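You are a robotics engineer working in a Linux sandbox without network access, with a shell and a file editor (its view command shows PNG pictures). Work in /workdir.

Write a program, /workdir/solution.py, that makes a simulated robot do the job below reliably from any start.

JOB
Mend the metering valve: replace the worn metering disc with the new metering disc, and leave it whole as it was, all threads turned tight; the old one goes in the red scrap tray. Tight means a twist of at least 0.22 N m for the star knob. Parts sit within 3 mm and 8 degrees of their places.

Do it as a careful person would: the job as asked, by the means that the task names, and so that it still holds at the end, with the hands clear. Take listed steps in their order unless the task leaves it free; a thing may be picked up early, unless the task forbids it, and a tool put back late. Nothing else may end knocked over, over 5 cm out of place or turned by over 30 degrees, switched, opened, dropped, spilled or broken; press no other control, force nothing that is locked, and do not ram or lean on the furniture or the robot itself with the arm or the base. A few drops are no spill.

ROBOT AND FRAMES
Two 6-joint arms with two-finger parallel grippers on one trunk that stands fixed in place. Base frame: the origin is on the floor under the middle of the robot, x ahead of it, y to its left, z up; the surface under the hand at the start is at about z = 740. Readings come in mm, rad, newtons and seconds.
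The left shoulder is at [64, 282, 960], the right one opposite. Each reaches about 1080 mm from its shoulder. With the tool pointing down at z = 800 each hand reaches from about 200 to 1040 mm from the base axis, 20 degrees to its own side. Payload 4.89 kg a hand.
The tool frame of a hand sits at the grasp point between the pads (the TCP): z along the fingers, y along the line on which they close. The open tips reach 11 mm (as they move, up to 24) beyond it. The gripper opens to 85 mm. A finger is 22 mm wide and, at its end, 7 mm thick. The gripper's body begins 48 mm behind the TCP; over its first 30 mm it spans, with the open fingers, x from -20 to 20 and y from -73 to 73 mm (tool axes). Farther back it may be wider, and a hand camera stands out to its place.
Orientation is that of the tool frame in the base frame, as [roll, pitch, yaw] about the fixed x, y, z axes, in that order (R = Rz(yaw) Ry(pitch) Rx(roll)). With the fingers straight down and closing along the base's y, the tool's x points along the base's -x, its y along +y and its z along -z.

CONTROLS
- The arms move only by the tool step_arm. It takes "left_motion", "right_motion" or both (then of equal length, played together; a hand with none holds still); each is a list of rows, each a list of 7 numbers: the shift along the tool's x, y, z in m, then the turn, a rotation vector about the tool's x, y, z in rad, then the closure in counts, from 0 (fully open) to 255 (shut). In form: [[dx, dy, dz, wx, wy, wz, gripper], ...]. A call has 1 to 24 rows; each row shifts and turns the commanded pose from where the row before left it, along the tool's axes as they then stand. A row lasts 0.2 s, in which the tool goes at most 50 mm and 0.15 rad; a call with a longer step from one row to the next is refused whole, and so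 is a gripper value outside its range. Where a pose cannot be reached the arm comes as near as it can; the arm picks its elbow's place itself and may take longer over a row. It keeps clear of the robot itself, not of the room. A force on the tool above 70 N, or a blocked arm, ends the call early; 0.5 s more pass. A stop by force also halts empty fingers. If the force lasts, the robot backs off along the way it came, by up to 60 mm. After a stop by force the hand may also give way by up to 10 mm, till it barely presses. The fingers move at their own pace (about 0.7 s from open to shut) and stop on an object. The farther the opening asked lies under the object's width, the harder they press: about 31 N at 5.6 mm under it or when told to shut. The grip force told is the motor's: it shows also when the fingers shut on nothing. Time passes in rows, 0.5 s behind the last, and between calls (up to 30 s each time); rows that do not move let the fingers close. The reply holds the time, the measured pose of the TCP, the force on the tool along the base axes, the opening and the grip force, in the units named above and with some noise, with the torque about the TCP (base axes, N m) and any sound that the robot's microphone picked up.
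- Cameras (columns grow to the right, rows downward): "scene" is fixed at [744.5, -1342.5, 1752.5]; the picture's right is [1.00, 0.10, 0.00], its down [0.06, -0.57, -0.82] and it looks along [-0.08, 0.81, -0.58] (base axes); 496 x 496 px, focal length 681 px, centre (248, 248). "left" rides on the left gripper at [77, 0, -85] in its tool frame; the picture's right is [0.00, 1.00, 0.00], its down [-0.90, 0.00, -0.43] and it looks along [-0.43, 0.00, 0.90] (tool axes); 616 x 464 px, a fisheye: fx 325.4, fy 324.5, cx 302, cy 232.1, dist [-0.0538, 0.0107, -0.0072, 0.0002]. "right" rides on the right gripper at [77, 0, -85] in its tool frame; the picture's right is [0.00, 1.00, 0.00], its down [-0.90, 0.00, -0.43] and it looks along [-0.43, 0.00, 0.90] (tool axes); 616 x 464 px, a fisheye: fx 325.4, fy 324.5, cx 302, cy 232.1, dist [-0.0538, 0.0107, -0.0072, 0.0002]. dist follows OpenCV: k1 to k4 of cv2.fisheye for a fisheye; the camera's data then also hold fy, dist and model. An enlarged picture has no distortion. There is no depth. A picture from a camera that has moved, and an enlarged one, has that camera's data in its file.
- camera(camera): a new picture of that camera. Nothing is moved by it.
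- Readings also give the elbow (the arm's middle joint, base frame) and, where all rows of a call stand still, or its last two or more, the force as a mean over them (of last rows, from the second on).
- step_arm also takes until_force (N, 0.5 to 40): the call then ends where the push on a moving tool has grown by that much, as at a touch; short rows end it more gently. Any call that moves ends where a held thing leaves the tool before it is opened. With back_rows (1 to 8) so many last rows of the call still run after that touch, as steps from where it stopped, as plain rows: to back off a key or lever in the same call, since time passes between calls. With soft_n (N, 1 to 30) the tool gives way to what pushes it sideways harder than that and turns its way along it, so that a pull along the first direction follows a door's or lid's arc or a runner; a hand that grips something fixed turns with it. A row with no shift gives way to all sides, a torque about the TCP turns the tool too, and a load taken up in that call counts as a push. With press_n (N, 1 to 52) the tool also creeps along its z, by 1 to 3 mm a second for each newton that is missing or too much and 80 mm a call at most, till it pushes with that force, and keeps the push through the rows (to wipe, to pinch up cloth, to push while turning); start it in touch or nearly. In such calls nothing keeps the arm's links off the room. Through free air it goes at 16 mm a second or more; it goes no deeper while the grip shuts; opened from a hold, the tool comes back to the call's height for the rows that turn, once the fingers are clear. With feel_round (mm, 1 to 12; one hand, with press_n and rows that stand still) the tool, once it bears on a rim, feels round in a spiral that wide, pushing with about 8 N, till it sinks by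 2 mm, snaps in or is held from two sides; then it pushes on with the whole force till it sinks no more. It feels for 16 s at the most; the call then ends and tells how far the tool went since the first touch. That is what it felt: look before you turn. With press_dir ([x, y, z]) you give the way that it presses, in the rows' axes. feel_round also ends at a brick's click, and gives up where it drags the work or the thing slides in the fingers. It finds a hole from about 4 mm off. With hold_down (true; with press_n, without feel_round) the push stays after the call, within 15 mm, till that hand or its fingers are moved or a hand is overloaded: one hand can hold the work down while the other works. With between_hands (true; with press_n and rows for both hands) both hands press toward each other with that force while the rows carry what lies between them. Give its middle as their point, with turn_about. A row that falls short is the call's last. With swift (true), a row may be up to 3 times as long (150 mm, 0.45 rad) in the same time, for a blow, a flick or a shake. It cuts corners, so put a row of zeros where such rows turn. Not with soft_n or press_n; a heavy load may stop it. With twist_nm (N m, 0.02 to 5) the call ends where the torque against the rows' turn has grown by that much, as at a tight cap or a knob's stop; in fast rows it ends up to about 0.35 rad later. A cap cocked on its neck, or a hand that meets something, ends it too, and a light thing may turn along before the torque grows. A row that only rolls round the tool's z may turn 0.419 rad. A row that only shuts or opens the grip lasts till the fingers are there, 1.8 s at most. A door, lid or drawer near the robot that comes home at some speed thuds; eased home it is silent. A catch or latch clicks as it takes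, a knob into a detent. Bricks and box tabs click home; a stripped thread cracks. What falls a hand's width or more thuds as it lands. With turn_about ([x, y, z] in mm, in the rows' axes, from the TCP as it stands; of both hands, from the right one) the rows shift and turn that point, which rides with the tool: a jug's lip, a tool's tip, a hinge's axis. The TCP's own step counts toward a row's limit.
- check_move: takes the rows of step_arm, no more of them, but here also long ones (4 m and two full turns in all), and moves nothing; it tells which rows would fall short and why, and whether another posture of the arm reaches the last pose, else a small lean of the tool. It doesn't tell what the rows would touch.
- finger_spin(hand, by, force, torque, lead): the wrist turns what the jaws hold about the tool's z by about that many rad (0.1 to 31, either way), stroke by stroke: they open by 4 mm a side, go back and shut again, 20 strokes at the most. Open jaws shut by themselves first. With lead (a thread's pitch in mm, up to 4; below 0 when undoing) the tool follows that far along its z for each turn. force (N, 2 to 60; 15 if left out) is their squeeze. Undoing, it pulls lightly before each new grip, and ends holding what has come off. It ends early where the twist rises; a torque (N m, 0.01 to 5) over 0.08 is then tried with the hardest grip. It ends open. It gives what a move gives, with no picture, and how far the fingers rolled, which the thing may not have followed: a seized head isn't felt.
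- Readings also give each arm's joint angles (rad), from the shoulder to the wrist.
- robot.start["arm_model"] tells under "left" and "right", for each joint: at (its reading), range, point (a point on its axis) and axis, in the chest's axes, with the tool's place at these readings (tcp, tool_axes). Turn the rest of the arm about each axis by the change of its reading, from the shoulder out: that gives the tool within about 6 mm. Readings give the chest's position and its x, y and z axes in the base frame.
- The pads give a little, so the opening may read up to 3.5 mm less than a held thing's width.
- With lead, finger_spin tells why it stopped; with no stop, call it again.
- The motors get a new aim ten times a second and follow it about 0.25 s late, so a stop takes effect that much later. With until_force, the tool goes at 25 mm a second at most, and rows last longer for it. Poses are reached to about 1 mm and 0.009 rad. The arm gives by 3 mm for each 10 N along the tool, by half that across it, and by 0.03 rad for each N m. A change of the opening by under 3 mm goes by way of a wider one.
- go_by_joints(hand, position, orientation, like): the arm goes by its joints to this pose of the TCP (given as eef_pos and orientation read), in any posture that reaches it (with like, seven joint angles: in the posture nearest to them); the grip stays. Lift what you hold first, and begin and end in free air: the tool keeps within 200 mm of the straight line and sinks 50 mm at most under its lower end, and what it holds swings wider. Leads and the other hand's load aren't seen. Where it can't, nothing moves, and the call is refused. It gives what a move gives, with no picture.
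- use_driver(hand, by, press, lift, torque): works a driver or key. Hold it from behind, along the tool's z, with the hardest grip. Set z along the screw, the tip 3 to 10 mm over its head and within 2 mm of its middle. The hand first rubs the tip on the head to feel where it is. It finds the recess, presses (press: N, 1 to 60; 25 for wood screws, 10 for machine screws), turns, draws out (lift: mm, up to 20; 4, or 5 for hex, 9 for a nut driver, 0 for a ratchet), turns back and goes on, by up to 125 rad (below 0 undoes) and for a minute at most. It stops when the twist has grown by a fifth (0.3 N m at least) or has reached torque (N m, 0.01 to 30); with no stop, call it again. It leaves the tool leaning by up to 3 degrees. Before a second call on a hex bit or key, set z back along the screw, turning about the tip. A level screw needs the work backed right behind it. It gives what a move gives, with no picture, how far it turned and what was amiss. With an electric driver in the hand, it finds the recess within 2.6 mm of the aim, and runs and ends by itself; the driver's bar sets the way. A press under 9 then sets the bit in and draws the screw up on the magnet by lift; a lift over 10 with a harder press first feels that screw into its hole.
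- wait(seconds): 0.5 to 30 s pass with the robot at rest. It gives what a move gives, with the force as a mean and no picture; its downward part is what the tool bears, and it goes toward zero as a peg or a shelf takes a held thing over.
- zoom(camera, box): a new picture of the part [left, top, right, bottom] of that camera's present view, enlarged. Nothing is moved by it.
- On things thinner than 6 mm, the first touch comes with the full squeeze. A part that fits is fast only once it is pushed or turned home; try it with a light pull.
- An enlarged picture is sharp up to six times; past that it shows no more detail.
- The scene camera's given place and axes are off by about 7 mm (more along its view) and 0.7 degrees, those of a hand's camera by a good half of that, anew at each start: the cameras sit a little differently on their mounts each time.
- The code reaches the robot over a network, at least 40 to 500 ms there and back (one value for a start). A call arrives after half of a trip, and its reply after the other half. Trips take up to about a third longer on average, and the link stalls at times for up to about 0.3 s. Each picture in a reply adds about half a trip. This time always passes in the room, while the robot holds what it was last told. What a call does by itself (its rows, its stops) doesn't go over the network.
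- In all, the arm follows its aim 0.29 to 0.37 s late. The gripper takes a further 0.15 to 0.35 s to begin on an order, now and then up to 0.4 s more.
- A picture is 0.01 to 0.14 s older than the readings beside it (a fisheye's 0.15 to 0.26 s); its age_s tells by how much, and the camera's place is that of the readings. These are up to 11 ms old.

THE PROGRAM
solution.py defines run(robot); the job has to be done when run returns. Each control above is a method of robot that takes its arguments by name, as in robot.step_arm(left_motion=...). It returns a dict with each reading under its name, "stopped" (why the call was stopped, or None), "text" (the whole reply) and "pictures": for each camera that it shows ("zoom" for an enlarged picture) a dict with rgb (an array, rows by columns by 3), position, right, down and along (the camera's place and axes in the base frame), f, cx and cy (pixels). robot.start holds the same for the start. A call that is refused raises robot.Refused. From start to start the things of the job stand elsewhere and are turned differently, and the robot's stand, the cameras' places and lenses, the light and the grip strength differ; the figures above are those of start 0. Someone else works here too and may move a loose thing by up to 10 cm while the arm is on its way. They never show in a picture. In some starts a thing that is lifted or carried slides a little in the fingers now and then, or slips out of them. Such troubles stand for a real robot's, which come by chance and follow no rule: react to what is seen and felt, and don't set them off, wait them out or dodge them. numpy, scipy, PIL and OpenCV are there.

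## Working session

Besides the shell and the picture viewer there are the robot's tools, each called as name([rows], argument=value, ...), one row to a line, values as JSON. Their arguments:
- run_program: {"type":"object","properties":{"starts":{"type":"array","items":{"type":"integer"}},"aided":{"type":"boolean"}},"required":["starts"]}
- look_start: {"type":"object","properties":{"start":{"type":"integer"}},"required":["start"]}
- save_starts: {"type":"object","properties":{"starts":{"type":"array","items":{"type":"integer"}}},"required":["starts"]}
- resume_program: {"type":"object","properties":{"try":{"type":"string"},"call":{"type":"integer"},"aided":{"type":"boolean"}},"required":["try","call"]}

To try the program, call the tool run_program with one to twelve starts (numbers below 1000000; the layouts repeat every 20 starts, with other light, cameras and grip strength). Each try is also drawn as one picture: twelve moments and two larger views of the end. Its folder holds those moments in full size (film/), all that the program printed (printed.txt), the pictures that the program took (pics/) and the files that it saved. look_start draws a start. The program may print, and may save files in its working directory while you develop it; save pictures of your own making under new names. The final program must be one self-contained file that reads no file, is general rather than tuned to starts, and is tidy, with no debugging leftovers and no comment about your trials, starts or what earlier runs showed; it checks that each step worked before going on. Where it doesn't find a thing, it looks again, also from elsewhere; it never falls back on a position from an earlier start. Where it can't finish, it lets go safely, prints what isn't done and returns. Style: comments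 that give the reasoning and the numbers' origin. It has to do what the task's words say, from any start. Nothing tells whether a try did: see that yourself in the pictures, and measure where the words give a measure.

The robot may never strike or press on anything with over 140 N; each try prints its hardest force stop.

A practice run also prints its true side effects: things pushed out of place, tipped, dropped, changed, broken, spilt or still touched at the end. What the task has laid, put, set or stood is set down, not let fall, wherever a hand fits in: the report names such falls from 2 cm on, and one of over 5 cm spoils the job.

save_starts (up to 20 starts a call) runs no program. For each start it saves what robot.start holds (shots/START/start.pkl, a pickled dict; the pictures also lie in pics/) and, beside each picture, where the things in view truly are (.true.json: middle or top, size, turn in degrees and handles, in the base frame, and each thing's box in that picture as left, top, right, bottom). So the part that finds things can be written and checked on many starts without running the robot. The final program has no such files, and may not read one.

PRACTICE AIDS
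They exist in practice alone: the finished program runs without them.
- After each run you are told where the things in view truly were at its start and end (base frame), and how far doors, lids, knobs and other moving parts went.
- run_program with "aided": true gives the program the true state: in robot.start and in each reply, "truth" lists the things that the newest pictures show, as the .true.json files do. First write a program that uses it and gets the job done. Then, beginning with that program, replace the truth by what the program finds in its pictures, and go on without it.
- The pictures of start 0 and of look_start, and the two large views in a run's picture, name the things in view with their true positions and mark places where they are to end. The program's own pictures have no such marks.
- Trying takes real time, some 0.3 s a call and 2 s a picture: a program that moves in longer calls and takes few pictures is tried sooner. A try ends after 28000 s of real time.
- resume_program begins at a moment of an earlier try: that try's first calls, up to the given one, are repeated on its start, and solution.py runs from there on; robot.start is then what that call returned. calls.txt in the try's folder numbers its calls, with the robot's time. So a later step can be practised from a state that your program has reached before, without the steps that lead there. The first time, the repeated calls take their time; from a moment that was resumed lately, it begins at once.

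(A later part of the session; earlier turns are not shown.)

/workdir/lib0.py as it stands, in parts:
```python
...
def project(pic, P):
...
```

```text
truly, at the start (base frame, mm): new metering disc middle [585.0, 250.0, 756.0], turned 130.0 degrees; valve cover middle [606.0, 83.0, 804.0], turned -45.0 degrees; star knob middle [601.0, 78.0, 827.0], turned -45.0 degrees; scrap top [749.0, 1.0, 744.0], turned -16.0 degrees; valve leaflet middle [771.0, 299.0, 873.0], turned -51.0 degrees; red scrap tray middle [749.0, 1.0, 751.0], turned -16.0 degrees
truly, at the end (base frame, mm): new metering disc middle [416.0, 177.0, 756.0], turned 113.0 degrees; valve cover middle [606.0, 83.0, 804.0], turned -45.0 degrees; star knob middle [601.0, 78.0, 827.0], turned -45.0 degrees; scrap top [749.0, 1.0, 744.0], turned -16.0 degrees; valve leaflet middle [771.0, 299.0, 873.0], turned -51.0 degrees; red scrap tray middle [749.0, 1.0, 751.0], turned -16.0 degrees
 rel [-1.  0. 25.] w 27.6 37.8 []
up20 27.3 z 799.9 disc [484.0, -13.0, 775.0] 129.0 0 rel [-1.  0. 25.] w 27.6 37.9 []
up120 29.2 z 898.0 disc [482.0, -12.0, 873.0] 129.0 0 rel [-2. -0. 25.] w 27.6 38.2 []
valve 31.6 z 900.4 disc [602.0, 77.0, 875.0] 129.0 0 rel [-1. -0. 25.] w 27.6 38.2 []
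spot 34.3 z 901.7 disc [416.0, 180.0, 763.0] 105.0 0 rel [  0.   1. 139.] w 8.9 2.3 ['heard: thud']
stopped stopped in row 2 (left hand): the held thing left the tool; the commanded pose is now the measured one
down 35.3 z 894.6 disc [416.0, 180.0, 756.0] 105.0 0 rel [ -1.   2. 139.] w 0.0 30.3 ['stopped in row 2 (left hand): the held thing left the tool; the commanded pose is now the measured one']
free 38.3 z 955.6 disc [416.0, 180.0, 756.0] 105.0 0 rel [ -0.   3. 200.] w 62.0 0.0 []
over 39.6 z 899.5 disc [416.0, 180.0, 756.0] 105.0 0 rel [ -1.   1. 143.] w 62.0 0.0 []
over 41.1 z 831.0 disc [416.0, 180.0, 756.0] 105.0 0 rel [-0. -1. 75.] w 62.0 0.0 []
at 42.8 z 779.8 disc [416.0, 180.0, 756.0] 105.0 0 rel [ 0. -0. 24.] w 62.0 0.1 []
grip 44.8 z 779.9 disc [416.0, 180.0, 756.0] 105.0 0 rel [ 0. -0. 24.] w 26.8 37.6 []
up20 46.3 z 799.8 disc [416.0, 180.0, 776.0] 105.0 0 rel [ 1. -0. 24.] w 26.8 38.0 []
up120 48.2 z 899.7 disc [415.0, 178.0, 876.0] 105.0 0 rel [ 1. -0. 24.] w 26.8 37.5 []
valve 51.0 z 900.3 disc [601.0, 79.0, 877.0] 105.0 0 rel [ 1.  0. 23.] w 26.8 37.7 []
spot 53.3 z 898.7 disc [479.0, -14.0, 875.0] 105.0 0 rel [ 0.  0. 24.] w 26.8 37.8 []
down 55.2 z 782.9 disc [481.0, -14.0, 759.0] 105.0 0 rel [ 0. -0. 24.] w 26.8 37.9 []
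free 58.1 z 843.9 disc [481.0, -14.0, 756.0] 108.0 0 rel [-0.  1. 88.] w 61.9 0.1 []
over 59.4 z 899.6 disc [481.0, -14.0, 756.0] 108.0 0 rel [  1.  -1. 144.] w 61.9 0.0 []
over 60.8 z 829.7 disc [481.0, -14.0, 756.0] 108.0 0 rel [ 1. -1. 74.] w 61.9 0.1 []
at 62.6 z 780.7 disc [481.0, -14.0, 756.0] 108.0 0 rel [ 0.  1. 25.] w 61.9 0.0 []
grip 64.7 z 780.8 disc [481.0, -15.0, 756.0] 113.0 0 rel [ 1.  0. 25.] w 26.1 37.6 []
up20 66.0 z 799.6 disc [480.0, -15.0, 775.0] 113.0 0 rel [ 1.  0. 25.] w 26.1 37.6 []
up120 68.0 z 901.3 disc [482.0, -14.0, 877.0] 113.0 0 rel [ 0. -0. 24.] w 26.1 37.9 []
valve 70.3 z 900.0 disc [600.0, 76.0, 875.0] 113.0 0 rel [ 1.  0. 25.] w 26.1 37.4 []
spot 73.0 z 899.2 disc [418.0, 177.0, 874.0] 113.0 0 rel [ 0.  0. 25.] w 26.1 37.7 []
down 74.9 z 781.9 disc [416.0, 177.0, 757.0] 113.0 0 rel [ 1.  0. 25.] w 26.1 37.3 []
free 78.0 z 842.5 disc [416.0, 177.0, 756.0] 113.0 0 rel [-1.  0. 87.] w 62.2 0.1 []

start 12: the program ran to its end; ended at 81 s after 48 calls; force stops 1, the hardest at 70 N; side effects: none; picture: runs/011_start12/film.png
truly, at the start (base frame, mm): new metering disc middle [494.0, 83.0, 756.0], turned -30.0 degrees; valve cover middle [642.0, 118.0, 804.0], turned -45.0 degrees; star knob middle [636.0, 113.0, 827.0], turned -45.0 degrees; scrap top [824.0, 10.0, 744.0], turned -82.0 degrees; valve leaflet middle [701.0, 329.0, 873.0], turned -42.0 degrees; door lever middle [609.0, 837.0, 1021.0], turned to -0.0 degrees (shut 0.0, open 40.0)
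truly, at the end (base frame, mm): new metering disc middle [455.0, 212.0, 756.0], turned -22.0 degrees; valve cover middle [642.0, 118.0, 804.0], turned -45.0 degrees; star knob middle [636.0, 113.0, 827.0], turned -45.0 degrees; scrap top [824.0, 10.0, 744.0], turned -82.0 degrees; valve leaflet middle [701.0, 329.0, 873.0], turned -42.0 degrees; red scrap tray middle [824.0, 10.0, 751.0], turned -82.0 degrees
truly, parts that move: door lever turns from 0 (shut) to 40 (open) degrees: -0 at the start, -0 to -0 on the way, -0 at the end
 far: 1, the hardest at 70 N']
over 41.6 z 900.3 disc [452.0, 212.0, 756.0] -20.0 0 rel [ -0.  -0. 144.] w 61.7 0.1 ['stops so far: 1, the hardest at 70 N']
over 43.2 z 829.5 disc [452.0, 212.0, 756.0] -20.0 0 rel [-1.  1. 73.] w 61.7 0.2 ['stops so far: 1, the hardest at 70 N']
at 44.9 z 781.2 disc [452.0, 212.0, 756.0] -20.0 0 rel [ 3.  0. 25.] w 61.7 0.1 ['stops so far: 1, the hardest at 70 N']
grip 47.1 z 781.4 disc [452.0, 211.0, 756.0] -20.0 0 rel [ 4. -0. 25.] w 26.4 28.9 ['stops so far: 1, the hardest at 70 N']
up20 48.5 z 799.8 disc [449.0, 208.0, 774.0] -20.0 0 rel [ 4. -1. 26.] w 26.4 28.8 ['stops so far: 1, the hardest at 70 N']
up120 50.4 z 899.4 disc [449.0, 212.0, 874.0] -20.0 0 rel [ 4.  0. 25.] w 26.4 28.9 ['stops so far: 1, the hardest at 70 N']
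valve 53.2 z 903.7 disc [631.0, 109.0, 878.0] -20.0 0 rel [ 4. -0. 26.] w 25.9 28.3 ['stops so far: 1, the hardest at 70 N']
spot 55.4 z 897.4 disc [514.0, 17.0, 872.0] -20.0 0 rel [ 4.  0. 25.] w 25.9 28.5 ['stops so far: 1, the hardest at 70 N']
down 57.3 z 786.1 disc [516.0, 19.0, 761.0] -20.0 0 rel [ 4. -0. 25.] w 25.9 28.7 ['stops so far: 1, the hardest at 70 N']
free 60.4 z 846.5 disc [516.0, 19.0, 756.0] -23.0 0 rel [ 4. -2. 90.] w 62.3 0.0 ['stops so far: 1, the hardest at 70 N']
over 61.8 z 900.9 disc [516.0, 19.0, 756.0] -23.0 0 rel [ -2.  -1. 145.] w 62.3 0.0 ['stops so far: 1, the hardest at 70 N']
over 63.3 z 826.4 disc [516.0, 19.0, 756.0] -23.0 0 rel [ 3. -0. 70.] w 62.3 0.0 ['stops so far: 1, the hardest at 70 N']
at 65.1 z 781.3 disc [516.0, 19.0, 756.0] -23.0 0 rel [-1. -0. 25.] w 62.3 0.1 ['stops so far: 1, the hardest at 70 N']
grip 67.0 z 781.4 disc [516.0, 19.0, 756.0] -23.0 0 rel [-1. -0. 25.] w 25.7 29.5 ['stops so far: 1, the hardest at 70 N']
up20 68.4 z 797.3 disc [516.0, 19.0, 772.0] -23.0 0 rel [-1.  1. 25.] w 25.7 29.5 ['stops so far: 1, the hardest at 70 N']
up120 70.4 z 901.0 disc [517.0, 20.0, 876.0] -23.0 0 rel [-1.  1. 25.] w 25.7 28.8 ['stops so far: 1, the hardest at 70 N']
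valve 72.8 z 901.4 disc [635.0, 114.0, 869.0] -22.0 0 rel [-1. -0. 32.] w 25.5 28.8 ['stops so far: 1, the hardest at 70 N']
spot 75.5 z 898.1 disc [453.0, 214.0, 865.0] -22.0 0 rel [-1. -0. 33.] w 25.5 29.3 ['stops so far: 1, the hardest at 70 N']
down 77.5 z 788.2 disc [455.0, 212.0, 756.0] -22.0 0 rel [-2.  1. 32.] w 25.5 28.7 ['stops so far: 1, the hardest at 70 N']
free 81.0 z 843.5 disc [455.0, 212.0, 756.0] -22.0 0 rel [-2. -4. 87.] w 62.6 0.1 ['stops so far: 1, the hardest at 70 N']
```

```bash
cd /workdir; python3 - <<'EOF'
import re,glob,numpy as np
for s in [0,1,2,4,5,6,7,8,9,10,11,12]:
    prev=None; out=[]
    for l in open(f'runs/011_start{s}/printed.txt'):
        if l.startswith('MOVED'): out.append(l.strip()[:120])
        if l.startswith('stopped') and 'held thing' not in l: out.append(l.strip()[:100])
        m=re.match(r'(\w+) ([\d.]+) z ([\d.]+) disc (\[.*?\]) (\S+) (\d+) rel \[(.*?)\] w (\S+) (\S+)',l)
        if not m: continue
        cur=dict(tag=m[1],t=m[2],c=np.array(eval(m[4])),yaw=float(m[5]),tilt=int(m[6]),rel=np.array(m[7].split(),float),w=float(m[8]))
        if prev:
            held=prev['tag'] in('grip','up20','up120','valve','spot') and 20<prev['w']<30 and cur['tag']!='free'
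            if held and (np.abs(cur['rel']-prev['rel']).max()>1.5 or abs(cur['yaw']-prev['yaw'])>2 or cur['tilt']!=prev['tilt']):
                out.append(f"{cur['tag']}@{cur['t']} {'DROP' if cur['w']<12 else 'slide'} drel={cur['rel']-prev['rel']} dyaw={cur['yaw']-prev['yaw']} tilt={cur['tilt']}")
            if cur['tag'] in('over','at','grip') and np.abs(cur['c']-prev['c']).max()>3.5:
                out.append(f"{cur['tag']}@{cur['t']} moved {cur['c']-prev['c']} dyaw={cur['yaw']-prev['yaw']}")
        prev=cur
    print(s,' | '.join(out))
EOF
sed -n 1,22p runs/011_start12/printed.txt | cut -c1-150
```

```text
0 over@3.8 moved [ 79. -33.   0.] dyaw=-3.0 | over@5.2 moved [ 7. -3.  0.] dyaw=0.0 | grip@8.9 moved [-6.  6.  0.] dyaw=3.0 | up120@12.4 DROP drel=[  4.   4. 119.] dyaw=6.0 tilt=0 | spot@33.0 DROP drel=[ -7. -24. 120.] dyaw=0.0 tilt=0
1 up120@11.2 DROP drel=[  2.  -4. 120.] dyaw=-8.0 tilt=1 | over@38.9 moved [-35.  55.   0.] dyaw=1.0
2 
4 valve@36.7 DROP drel=[ 94.  13. 122.] dyaw=-24.0 tilt=0 | down@59.5 slide drel=[0. 0. 0.] dyaw=5.0 tilt=0
5 up20@52.0 DROP drel=[-4. -1. 19.] dyaw=-1.0 tilt=0 | up120@70.1 DROP drel=[  1.   1. 119.] dyaw=1.0 tilt=0
6 up120@33.7 slide drel=[0. 0. 1.] dyaw=3.0 tilt=0
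7 
8 valve@13.6 DROP drel=[ 82.  41. 120.] dyaw=1.0 tilt=0 | up20@25.4 DROP drel=[ 0. -2. 20.] dyaw=0.0 tilt=0 | up120@42.7 DROP drel=[  0.  -2. 120.] dyaw=0.0 tilt=0
9 spot@78.3 slide drel=[ 0.  0. -1.] dyaw=5.0 tilt=0
10 grip@7.7 moved [ 1. -4.  0.] dyaw=2.0
11 spot@34.3 DROP drel=[  1.   1. 114.] dyaw=-24.0 tilt=0
12 stopped stopped in row 6 (left hand): the force on the tool passed its limit at 70 N (the readings a | down@17.4 DROP drel=[ 1.  3. 15.] dyaw=13.0 tilt=0 | spot@35.2 slide drel=[ 0.  0. -2.] dyaw=0.0 tilt=0 | valve@72.8 slide drel=[ 0. -1.  7.] dyaw=1.0 tilt=0
start 0.0 z 1093.8 disc [494.0, 83.0, 756.0] -30.0 0 rel [ 124. -320.  338.] w 85.3 0.0 []
over 2.7 z 903.7 disc [494.0, 83.0, 756.0] -30.0 0 rel [ -2.   2. 148.] w 62.4 0.0 []
over 4.2 z 827.7 disc [494.0, 83.0, 756.0] -30.0 0 rel [ 1. -2. 72.] w 62.4 0.1 []
at 6.0 z 780.9 disc [494.0, 83.0, 756.0] -30.0 0 rel [ 1.  1. 25.] w 62.4 0.1 []
grip 7.7 z 781.0 disc [495.0, 83.0, 756.0] -30.0 0 rel [ 1.  0. 25.] w 26.8 28.9 []
up20 9.1 z 798.5 disc [493.0, 82.0, 774.0] -30.0 0 rel [ 1. -0. 24.] w 26.8 29.1 []
up120 11.1 z 901.5 disc [495.0, 82.0, 877.0] -29.0 0 rel [ 1. -1. 24.] w 26.8 28.4 []
valve 13.2 z 900.3 disc [635.0, 113.0, 875.0] -29.0 0 rel [ 1. -0. 25.] w 26.8 28.9 []
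spot 15.6 z 899.8 disc [514.0, 20.0, 875.0] -29.0 0 rel [ 1. -1. 25.] w 26.8 28.8 []
stopped stopped in row 6 (left hand): the force on the tool passed its limit at 70 N (the readings are from after the stop); the commanded pose is now
down 17.4 z 796.2 disc [515.0, 20.0, 756.0] -16.0 0 rel [ 2.  2. 40.] w 6.0 0.0 ['heard: thud', 'stops so far: 1, the hardest at 70 N', 'stopped in ro
free 20.3 z 855.5 disc [513.0, 22.0, 756.0] -16.0 0 rel [ -0.   5. 100.] w 61.9 0.1 ['stops so far: 1, the hardest at 70 N']
over 21.5 z 902.5 disc [513.0, 22.0, 756.0] -16.0 0 rel [  1.   1. 147.] w 61.9 0.0 ['stops so far: 1, the hardest at 70 N']
over 23.0 z 829.2 disc [513.0, 22.0, 756.0] -16.0 0 rel [ 1.  1. 73.] w 61.9 0.0 ['stops so far: 1, the hardest at 70 N']
at 24.8 z 780.0 disc [513.0, 22.0, 756.0] -16.0 0 rel [-0. -3. 24.] w 61.9 0.0 ['stops so far: 1, the hardest at 70 N']
grip 26.8 z 780.1 disc [511.0, 24.0, 756.0] -17.0 0 rel [-0.  0. 24.] w 26.8 28.6 ['stops so far: 1, the hardest at 70 N']
up20 28.3 z 799.4 disc [513.0, 23.0, 775.0] -17.0 0 rel [-0.  0. 24.] w 26.8 29.1 ['stops so far: 1, the hardest at 70 N']
up120 30.3 z 899.7 disc [516.0, 24.0, 876.0] -17.0 0 rel [-1. -0. 24.] w 26.8 28.9 ['stops so far: 1, the hardest at 70 N']
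valve 32.4 z 900.6 disc [634.0, 113.0, 876.0] -17.0 0 rel [-1. -0. 25.] w 26.8 29.2 ['stops so far: 1, the hardest at 70 N']
spot 35.2 z 899.5 disc [453.0, 210.0, 876.0] -17.0 0 rel [-1. -0. 23.] w 26.8 28.5 ['stops so far: 1, the hardest at 70 N']
down 37.1 z 784.1 disc [452.0, 212.0, 760.0] -17.0 0 rel [-1.  0. 24.] w 26.8 28.5 ['stops so far: 1, the hardest at 70 N']
free 40.3 z 842.6 disc [452.0, 212.0, 756.0] -20.0 0 rel [-1. -2. 87.] w 61.9 0.0 ['stops so far: 1, the hardest at 70 N']
```

```bash
cd /workdir; cat > meas.py <<'EOF'
from lib0 import *
from scipy.optimize import least_squares
from scipy.ndimage import map_coordinates
P3=pickle.load(open('runs/003_start3/pics.pkl','rb')); P6=pickle.load(open('runs/006_start3/pics.pkl','rb')); P7=pickle.load(open('runs/007_start3/pics.pkl','rb'))
def fixed(pic,c):
    q=dict(pic); M=np.stack([pic['right'],pic['down'],pic['along']],1)
    q['position']=pic['position']+M@c[:3]; M=M@Rot.from_rotvec(c[3:]).as_matrix()
    q['right'],q['down'],q['along']=M.T; return q
def ortho(pic,centre,z,half,res):
    g=np.arange(-half,half+1e-6,res); uu,vv=np.meshgrid(-g,-g,indexing='ij')
    P=np.stack([centre[0]+uu,centre[1]+vv,np.full(uu.shape,z)],-1)
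    m=project(pic,P.reshape(-1,3)).reshape(len(g),len(g),2).astype(np.float32)
    return cv2.remap(pic['rgb'],m[...,0],m[...,1],cv2.INTER_LINEAR)
def seg(a,b,n=20):
    a,b=np.array(a,float),np.array(b,float); t=np.linspace(.08,.92,n)[:,None]; return a+t*(b-a),np.tile((b-a)/np.linalg.norm(b-a),(n,1))
def circ(c,r,n=60):
    t=np.arange(n)*2*np.pi/n; return np.array(c)+r*np.stack([np.cos(t),np.sin(t),0*t],1),np.stack([-np.sin(t),np.cos(t),0*t],1)
def search(pic,P,T,rng,sign=0):
    uv=project(pic,P); d=project(pic,P+0.1*T)-uv; n=np.stack([d[:,1],-d[:,0]],1); n/=np.linalg.norm(n,axis=1)[:,None]
    s=np.arange(-rng-1,rng+1.01,0.5); q=uv[:,None]+s[None,:,None]*n[:,None]
    im=cv2.GaussianBlur(pic['rgb'].astype(np.float32),(0,0),1.0)
    v=np.stack([map_coordinates(im[...,k],[q[...,1],q[...,0]],order=1,mode='nearest') for k in range(3)],-1)
    g=np.linalg.norm(v[:,2:]-v[:,:-2],axis=-1); s=s[1:-1]
    k=g[:,1:-1].argmax(1)+1; i=np.arange(len(k)); a,b,c=g[i,k-1],g[i,k],g[i,k+1]
    off=s[k]+0.25*(a-c)/np.minimum(a-2*b+c,-1e-6)
    ok=(b>8)&(b>=a)&(b>=c)&(uv>4).all(1)&(uv<611).all(1)
    return uv+off[:,None]*n,n,ok
if __name__=='__main__':
    pics=[P7[k] for k in ['empty0z','empty1z','empty2z','empty3z']]+[P6[k] for k in ['worn0z','worn1z','worn2z','cover0z','cover1z']]+[P3[k] for k in ['vz0','vz1','vz2','vz3']]
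    ims=[ortho(pics[i],(480,30),748,80,0.333) for i in (0,1,2,3)]
    cv2.imwrite('tmp/a.png',np.hstack(ims)[...,::-1])
EOF
python3 meas.py
```

```text
(no output)
```

View /workdir/tmp/a.png

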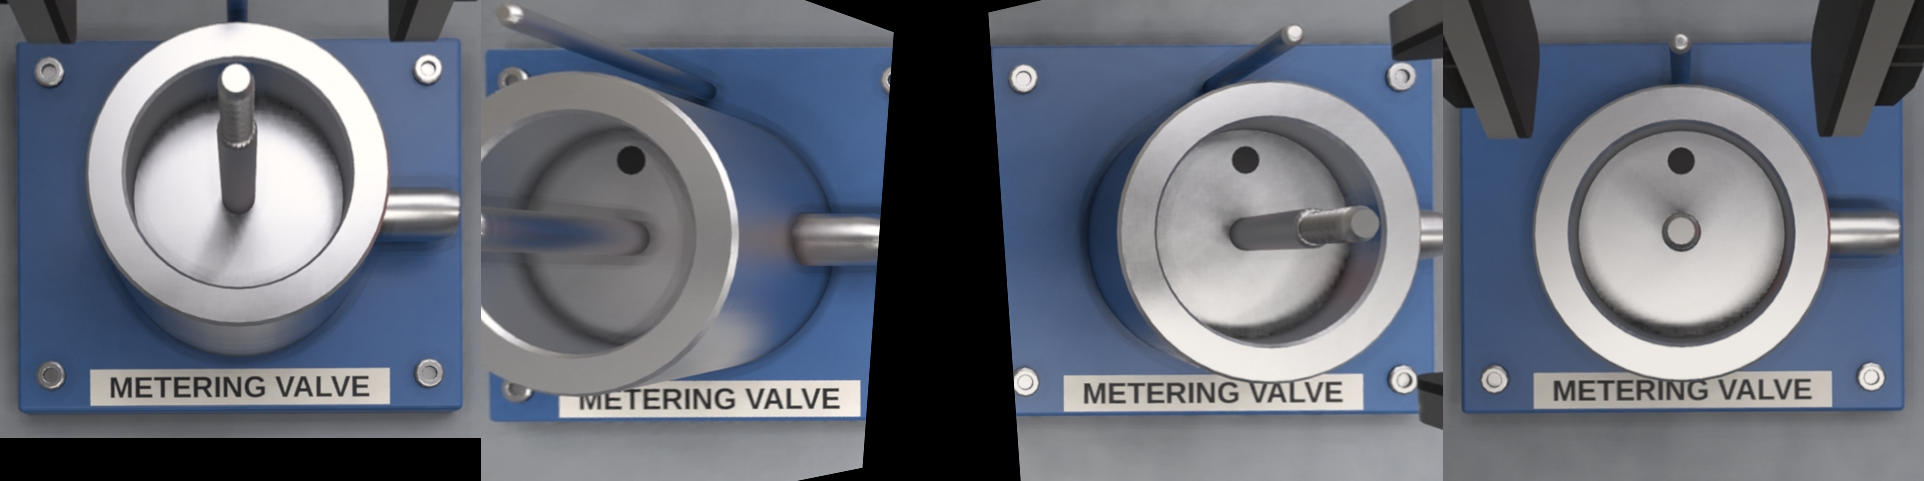

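```bash
cd /workdir && ls && cat lib0.py && cat ex.py && cat meas.py
```

```text
__pycache__
ex.py
lib0.py
meas.py
mont.py
ortho_scene.py
pics
pm.py
runs
shots
solution.py
start0
tmp
import numpy as np, pickle, cv2
from scipy.spatial.transform import Rotation as Rot

def down(yaw=0.0, lean=0.0):
    """Fingers down; yaw about the vertical, lean tips the fingers toward the tool's -x (forward)."""
    return Rot.from_euler('z', yaw).as_matrix() @ np.diag([-1., 1, -1]) @ Rot.from_euler('y', -lean).as_matrix()

class Hand:
    def __init__(s, robot, side):
        s.robot, s.side, s.grip = robot, side, 0
        s.take(robot.start)
        s.n = 0
    def take(s, r):
        s.r = r
        s.p = np.array(r[s.side + '_eef_pos'], float)
        s.R = Rot.from_euler('xyz', r[s.side + '_orientation']).as_matrix()
        s.f = np.array(r[s.side + '_ft_force']); s.tq = np.array(r[s.side + '_wrist_torque'])
        s.w = r[s.side + '_grip_width']
        return r
    def rows(s, p, R, step=45., turn=0.14, grip=None):
        g = s.grip if grip is None else grip
        rv = Rot.from_matrix(s.R.T @ R).as_rotvec()
        d = np.asarray(p, float) - s.p
        n = max(1, int(np.ceil(max(np.linalg.norm(d) / step, np.linalg.norm(rv) / turn))))
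        out = []
        for i in range(n):
            Ri = s.R @ Rot.from_rotvec(rv * i / n).as_matrix()
            out.append([*(Ri.T @ d / n / 1000), *(rv / n), g])
        return [[float(x) for x in r] for r in out]
    def step(s, rows, **k):
        return s.take(s.robot.step_arm(**{s.side + '_motion': rows}, **k))
    def go(s, p, R=None, step=45., turn=0.14, still=1, **k):
        R = s.R if R is None else R
        rows = s.rows(p, R, step, turn) + [[0.] * 6 + [s.grip]] * still
        for i in range(0, len(rows), 24):
            r = s.step(rows[i:i + 24], **k)
            if r['stopped']:
                print('stopped', r['stopped']); break
        return r
    def jaw(s, g):
        s.grip = g
        return s.step([[0.] * 6 + [g]] * 2)
    def say(s, tag=''):
        print(tag, 't', s.r['t'], 'p', s.p, 'rpy', s.r[s.side + '_orientation'], 'f', s.f, 'tq', s.tq, 'w', s.w, 'gf', s.r[s.side + '_gripper_force'], 'stop', s.r['stopped'])

def project(pic, P):
    P = np.atleast_2d(np.asarray(P, float)) - pic['position']
    x, y, z = P @ pic['right'], P @ pic['down'], P @ pic['along']
    if pic.get('model') == 'fisheye':
        r = np.hypot(x, y) + 1e-12
        t = np.arctan2(r, z); k = pic['dist']
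        td = t * (1 + k[0] * t**2 + k[1] * t**4 + k[2] * t**6 + k[3] * t**8)
        return np.stack([pic['cx'] + pic['f'] * td * x / r, pic['cy'] + pic['fy'] * td * y / r], -1)
    return np.stack([pic['cx'] + pic['f'] * x / z, pic['cy'] + pic.get('fy', pic['f']) * y / z], -1)

def zoom_at(robot, cam, pic, P, half):
    u, v = project(pic, P)[0]
    return robot.zoom(camera=cam, box=[int(u - half), int(v - half), int(u + half), int(v + half)])['pictures']['zoom']

def truth(r):
    t = r.get('truth')
    if isinstance(t, dict): t = t.get('things', t)
    return {x['name']: x for x in t} if t else {}
from lib0 import *
class Ex:
    def __init__(s, robot, grip=0):
        s.robot = robot; s.H = Hand(robot, 'left'); s.H.grip = grip; s.pics = {}
    def snap(s, tag, P=None, half=100, keep=True):
        H = s.H
        r = s.robot.camera(camera='left'); pic = r['pictures']['left']
        T = truth(r)
        print(tag, {k[:4]: (v.get('centre'), v.get('yaw'), v.get('tilt'), v.get('foot_top_z')) for k, v in T.items() if 'knob' in k or 'cover' in k or 'disc' in k})
        pic['tcp'] = H.p.copy(); pic['R'] = H.R.copy(); s.pics[tag] = pic
        if P is not None:
            z = zoom_at(s.robot, 'left', pic, P, half); z['tcp'] = H.p.copy(); z['R'] = H.R.copy(); s.pics[tag + 'z'] = z
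        pickle.dump(s.pics, open('pics.pkl', 'wb'))
        return T
    def view(s, tag, V, yaw, lean, dist=200, half=110):
        H = s.H
        R = down(yaw, lean)
        p = np.array(V) - R @ np.array([-0.43, 0, 0.903]) * dist - R @ np.array([77, 0, -85.])
        H.go([H.p[0], H.p[1], max(H.p[2], 900)]); H.go([p[0], p[1], max(p[2], 900)], R);  H.go(p, R, still=2)
        return s.snap(tag, V, half)
    def setdown(s, xy, z, yaw=0, g=60):
        H = s.H
        H.go([xy[0], xy[1], H.p[2]], down(yaw)); H.go([xy[0], xy[1], z + 6], down(yaw), still=2)
        H.step([[0, 0, 0.001, 0, 0, 0, 255]] * 14, until_force=3); H.say('down')
        H.jaw(g); H.go(H.p + [0, 0, 60])
    def pick(s, xy, z, yaw, g=60):
        H = s.H; H.grip = g
        H.go([H.p[0], H.p[1], 900]); H.go([*xy, 900], down(yaw)); H.go([*xy, z + 30], down(yaw)); H.go([*xy, z], down(yaw), step=10, still=2); H.say('pre')
        H.jaw(255); H.say('grip'); H.go(H.p + [0, 0, 10], step=3); H.go([*xy, 900])
    def insert(s, xy, z0, z1, yaw, f=5):
        H = s.H
        H.go([*xy, 900], down(yaw)); H.go([*xy, z0], down(yaw), still=2); H.say('above')
        while H.p[2] > z1:
            r = H.step([[0, 0, 0.002, 0, 0, 0, 255]] * 5 + [[0.] * 6 + [255]] * 2, until_force=f); H.say('ins')
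            if r['stopped']: print(r['stopped'], r['text'][-300:]); break
from lib0 import *
from scipy.optimize import least_squares
from scipy.ndimage import map_coordinates
P3=pickle.load(open('runs/003_start3/pics.pkl','rb')); P6=pickle.load(open('runs/006_start3/pics.pkl','rb')); P7=pickle.load(open('runs/007_start3/pics.pkl','rb'))
def fixed(pic,c):
    q=dict(pic); M=np.stack([pic['right'],pic['down'],pic['along']],1)
    q['position']=pic['position']+M@c[:3]; M=M@Rot.from_rotvec(c[3:]).as_matrix()
    q['right'],q['down'],q['along']=M.T; return q
def ortho(pic,centre,z,half,res):
    g=np.arange(-half,half+1e-6,res); uu,vv=np.meshgrid(-g,-g,indexing='ij')
    P=np.stack([centre[0]+uu,centre[1]+vv,np.full(uu.shape,z)],-1)
    m=project(pic,P.reshape(-1,3)).reshape(len(g),len(g),2).astype(np.float32)
    return cv2.remap(pic['rgb'],m[...,0],m[...,1],cv2.INTER_LINEAR)
def seg(a,b,n=20):
    a,b=np.array(a,float),np.array(b,float); t=np.linspace(.08,.92,n)[:,None]; return a+t*(b-a),np.tile((b-a)/np.linalg.norm(b-a),(n,1))
def circ(c,r,n=60):
    t=np.arange(n)*2*np.pi/n; return np.array(c)+r*np.stack([np.cos(t),np.sin(t),0*t],1),np.stack([-np.sin(t),np.cos(t),0*t],1)
def search(pic,P,T,rng,sign=0):
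    uv=project(pic,P); d=project(pic,P+0.1*T)-uv; n=np.stack([d[:,1],-d[:,0]],1); n/=np.linalg.norm(n,axis=1)[:,None]
    s=np.arange(-rng-1,rng+1.01,0.5); q=uv[:,None]+s[None,:,None]*n[:,None]
    im=cv2.GaussianBlur(pic['rgb'].astype(np.float32),(0,0),1.0)
    v=np.stack([map_coordinates(im[...,k],[q[...,1],q[...,0]],order=1,mode='nearest') for k in range(3)],-1)
    g=np.linalg.norm(v[:,2:]-v[:,:-2],axis=-1); s=s[1:-1]
    k=g[:,1:-1].argmax(1)+1; i=np.arange(len(k)); a,b,c=g[i,k-1],g[i,k],g[i,k+1]
    off=s[k]+0.25*(a-c)/np.minimum(a-2*b+c,-1e-6)
    ok=(b>8)&(b>=a)&(b>=c)&(uv>4).all(1)&(uv<611).all(1)
    return uv+off[:,None]*n,n,ok
if __name__=='__main__':
    pics=[P7[k] for k in ['empty0z','empty1z','empty2z','empty3z']]+[P6[k] for k in ['worn0z','worn1z','worn2z','cover0z','cover1z']]+[P3[k] for k in ['vz0','vz1','vz2','vz3']]
    ims=[ortho(pics[i],(480,30),748,80,0.333) for i in (0,1,2,3)]
    cv2.imwrite('tmp/a.png',np.hstack(ims)[...,::-1])
```

```bash
cd /workdir && ls runs && cat mont.py pm.py && cat shots/3/pics/000_scene.true.json 2>/dev/null | head -120; ls shots/3 shots/3/pics
```

```text
002_start1
003_start3
004_start3
005_start3
006_start3
007_start3
008_start3
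009_start3
010_start3
011_start0
011_start1
011_start10
011_start11
011_start12
011_start2
011_start4
011_start5
011_start6
011_start7
011_start8
011_start9
import sys
from PIL import Image, ImageDraw
out, cols, size = sys.argv[1], int(sys.argv[2]), int(sys.argv[3])
fs = sys.argv[4:]
rows = (len(fs) + cols - 1) // cols
W = Image.new('RGB', (cols * size, rows * size))
for j, f in enumerate(fs):
    im = Image.open(f).convert('RGB')
    s = size / max(im.size); im = im.resize((int(im.size[0]*s), int(im.size[1]*s)), Image.LANCZOS)
    ImageDraw.Draw(im).text((5, 5), f[-40:], fill=(255, 255, 0))
    W.paste(im, ((j % cols) * size, (j // cols) * size))
W.save(out)
import sys,pickle,cv2,numpy as np
P=pickle.load(open(sys.argv[1],'rb')); cols=int(sys.argv[2]); size=int(sys.argv[3]); keys=sys.argv[4:] or list(P)
W=np.zeros((size*((len(keys)+cols-1)//cols),size*cols,3),np.uint8)
for j,k in enumerate(keys):
    im=P[k]['rgb']; s=size/max(im.shape[:2]); im=cv2.resize(im,None,fx=s,fy=s,interpolation=cv2.INTER_AREA)
    cv2.putText(im,str(k),(5,18),0,0.6,(255,255,0),1)
    W[j//cols*size:j//cols*size+im.shape[0],j%cols*size:j%cols*size+im.shape[1]]=im
cv2.imwrite('tmp/a.png',W[...,::-1])
{"time_s": 0.0, "things": [{"name": "new metering disc", "centre": [561.0, 165.0, 756.0], "size": [60.0, 60.0, 32.0], "yaw": 145.0, "tilt": 0, "foot_top_z": [740.0, 772.0], "box": [249, 239, 279, 264]}, {"name": "valve cover", "centre": [488.0, 30.0, 804.0], "size": [84.0, 99.0, 25.0], "yaw": -90.0, "tilt": 0, "foot_top_z": [792.0, 817.0], "box": [219, 264, 275, 293]}, {"name": "star knob", "centre": [480.0, 30.0, 827.0], "size": [40.0, 40.0, 21.0], "yaw": -90.0, "tilt": 0, "foot_top_z": [817.0, 838.0], "box": [232, 251, 254, 270]}, {"name": "scrap", "top": [505.0, -174.0, 744.0], "size": [104.0, 124.0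], "yaw": -95.0}, {"name": "red scrap tray", "centre": [505.0, -174.0, 751.0], "size": [110.0, 130.0, 22.0], "yaw": -95.0, "tilt": 0, "foot_top_z": [740.0, 762.0], "box": [245, 339, 340, 405]}, {"name": "valve leaflet", "centre": [758.0, -5.0, 873.0], "size": [420.0, 193.0, 265.0], "yaw": -84.0, "tilt": 0, "foot_top_z": [740.0, 1005.0], "box": [297, 145, 496, 377]}, {"name": "address label", "centre": [531.0, -460.0, 815.0], "size": [50.0, 75.0, 0.0], "yaw": -90.0, "tilt": 0, "foot_top_z": [815.0, 816.0], "box": [350, 466, 423, 496]}, {"name": "label feeder", "centre": [576.0, -460.0, 777.0], "size": [120.0, 118.0, 75.0], "yaw": -90.0, "tilt": 0, "foot_top_z": [740.0, 815.0], "box": [360, 437, 479, 496]}]}shots/3:
pics
start.pkl

shots/3/pics:
000_left.json
000_left.png
000_left.true.json
000_right.json
000_right.png
000_right.true.json
000_scene.json
000_scene.png
000_scene.true.json
```

View /workdir/start0/pics/000_scene.png

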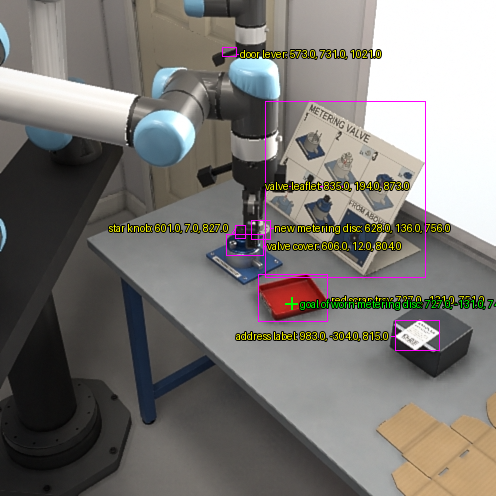

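```bash
cd /workdir && python -c "
import pickle
for r in ('003','006','007'):
    P=pickle.load(open(f'runs/{r}_start3/pics.pkl','rb')); print(r,list(P))
" && python pm.py runs/003_start3/pics.pkl 4 400 v0 v1 v2 v3 vz0 vz1 vz2 vz3 d0 d1 dz0 dz1; ls pics | head -30
```

```text
003 ['l0', 'z0', 'z1', 'z2', 'z3', 'v0', 'vz0', 'v1', 'vz1', 'v2', 'vz2', 'v3', 'vz3', 'd0', 'dz0', 'd1', 'dz1']
006 ['knob_held', 'knob_heldz', 'knob_table', 'knob_tablez', 'cover0', 'cover0z', 'cover1', 'cover1z', 'cover_pre', 'cover_held', 'cover_heldz', 'cover_table', 'cover_tablez', 'worn0', 'worn0z', 'worn1', 'worn1z', 'worn2', 'worn2z', 'worn_pre', 'worn_held', 'worn_heldz']
007 ['tray', 'trayz', 'empty0', 'empty0z', 'empty1', 'empty1z', 'empty2', 'empty2z', 'empty3', 'empty3z', 'new_held', 'new_heldz', 'new_in', 'new_inz', 'new0', 'new0z', 'cover_in', 'cover_inz', 'cov0', 'cov0z', 'knob_held', 'knob_heldz', 'knob_on', 'knob_onz']
```

View /workdir/tmp/a.png

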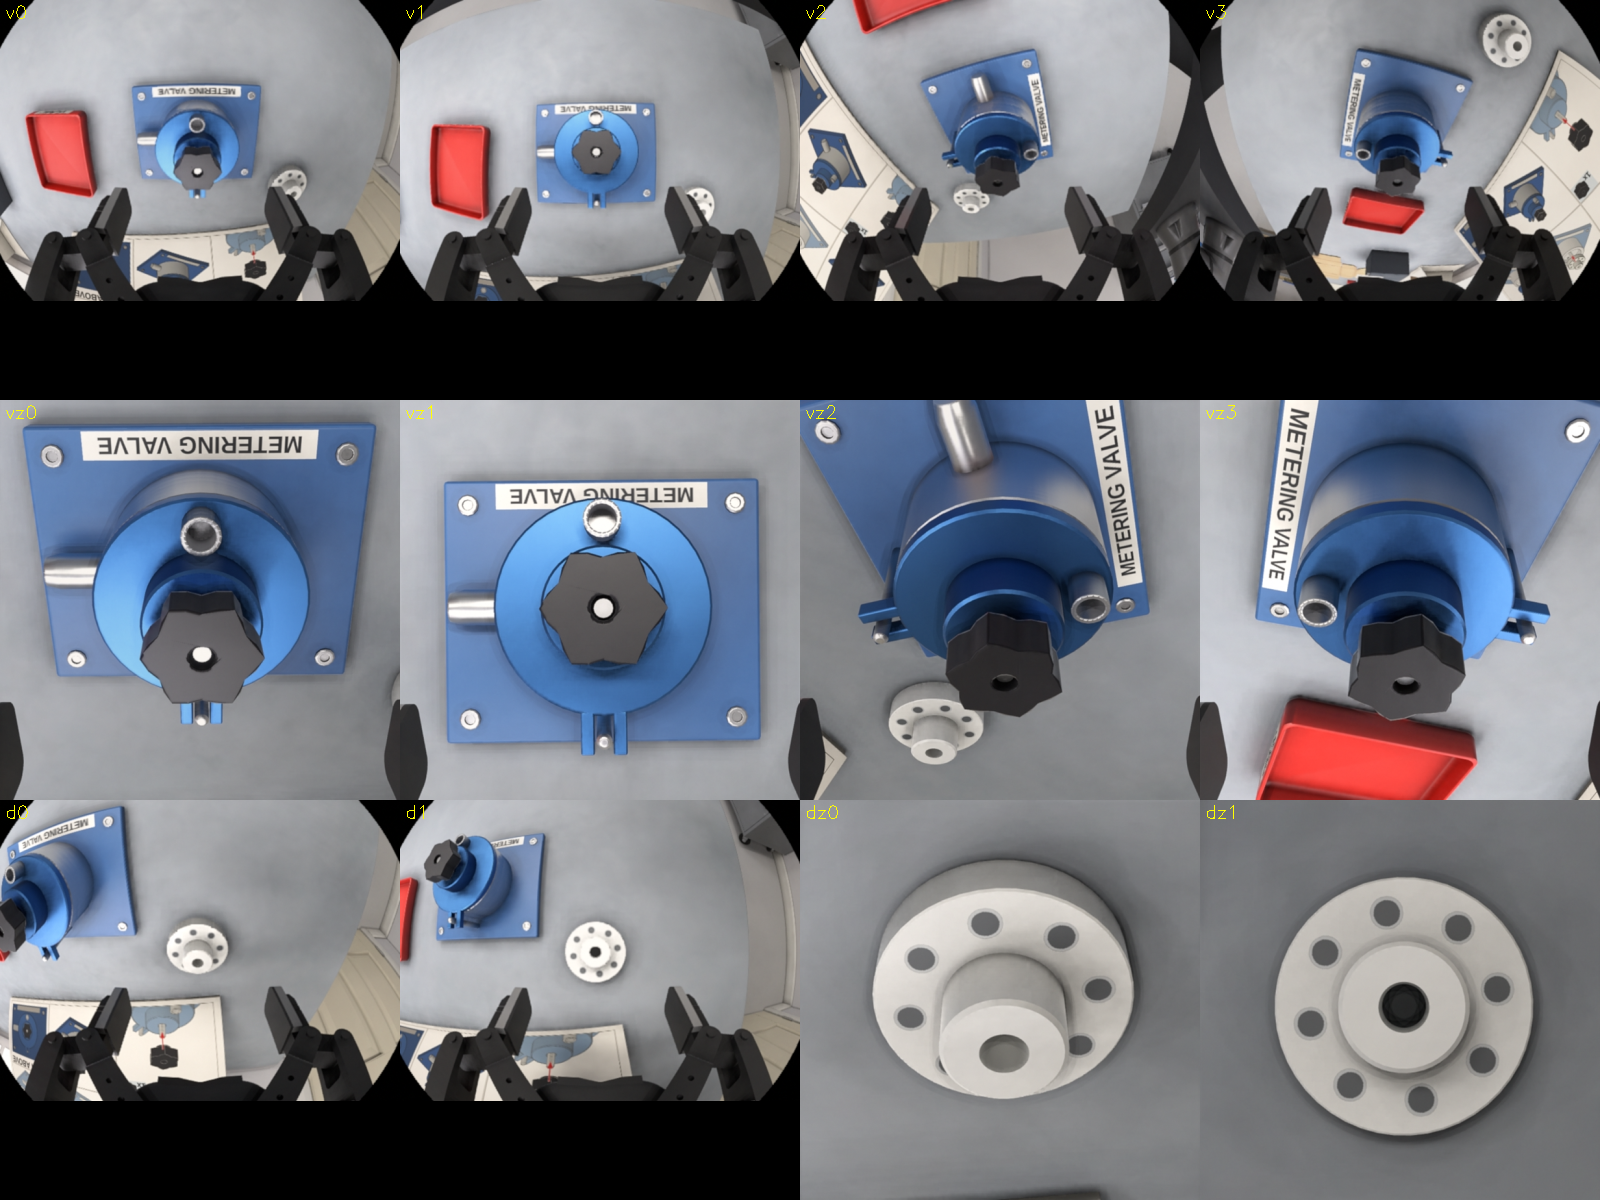

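```bash
cd /workdir && python pm.py runs/006_start3/pics.pkl 4 400 knob_held knob_heldz knob_table knob_tablez cover0z cover1z cover_pre cover_held cover_heldz cover_table cover_tablez worn0z worn1z worn2z worn_held worn_heldz && cp tmp/a.png tmp/b.png && python pm.py runs/007_start3/pics.pkl 4 400 tray trayz empty0z empty1z empty2z empty3z new_held new_heldz new_in new_inz new0z cover_inz cov0z knob_heldz knob_on knob_onz
```

```text
(no output)
```

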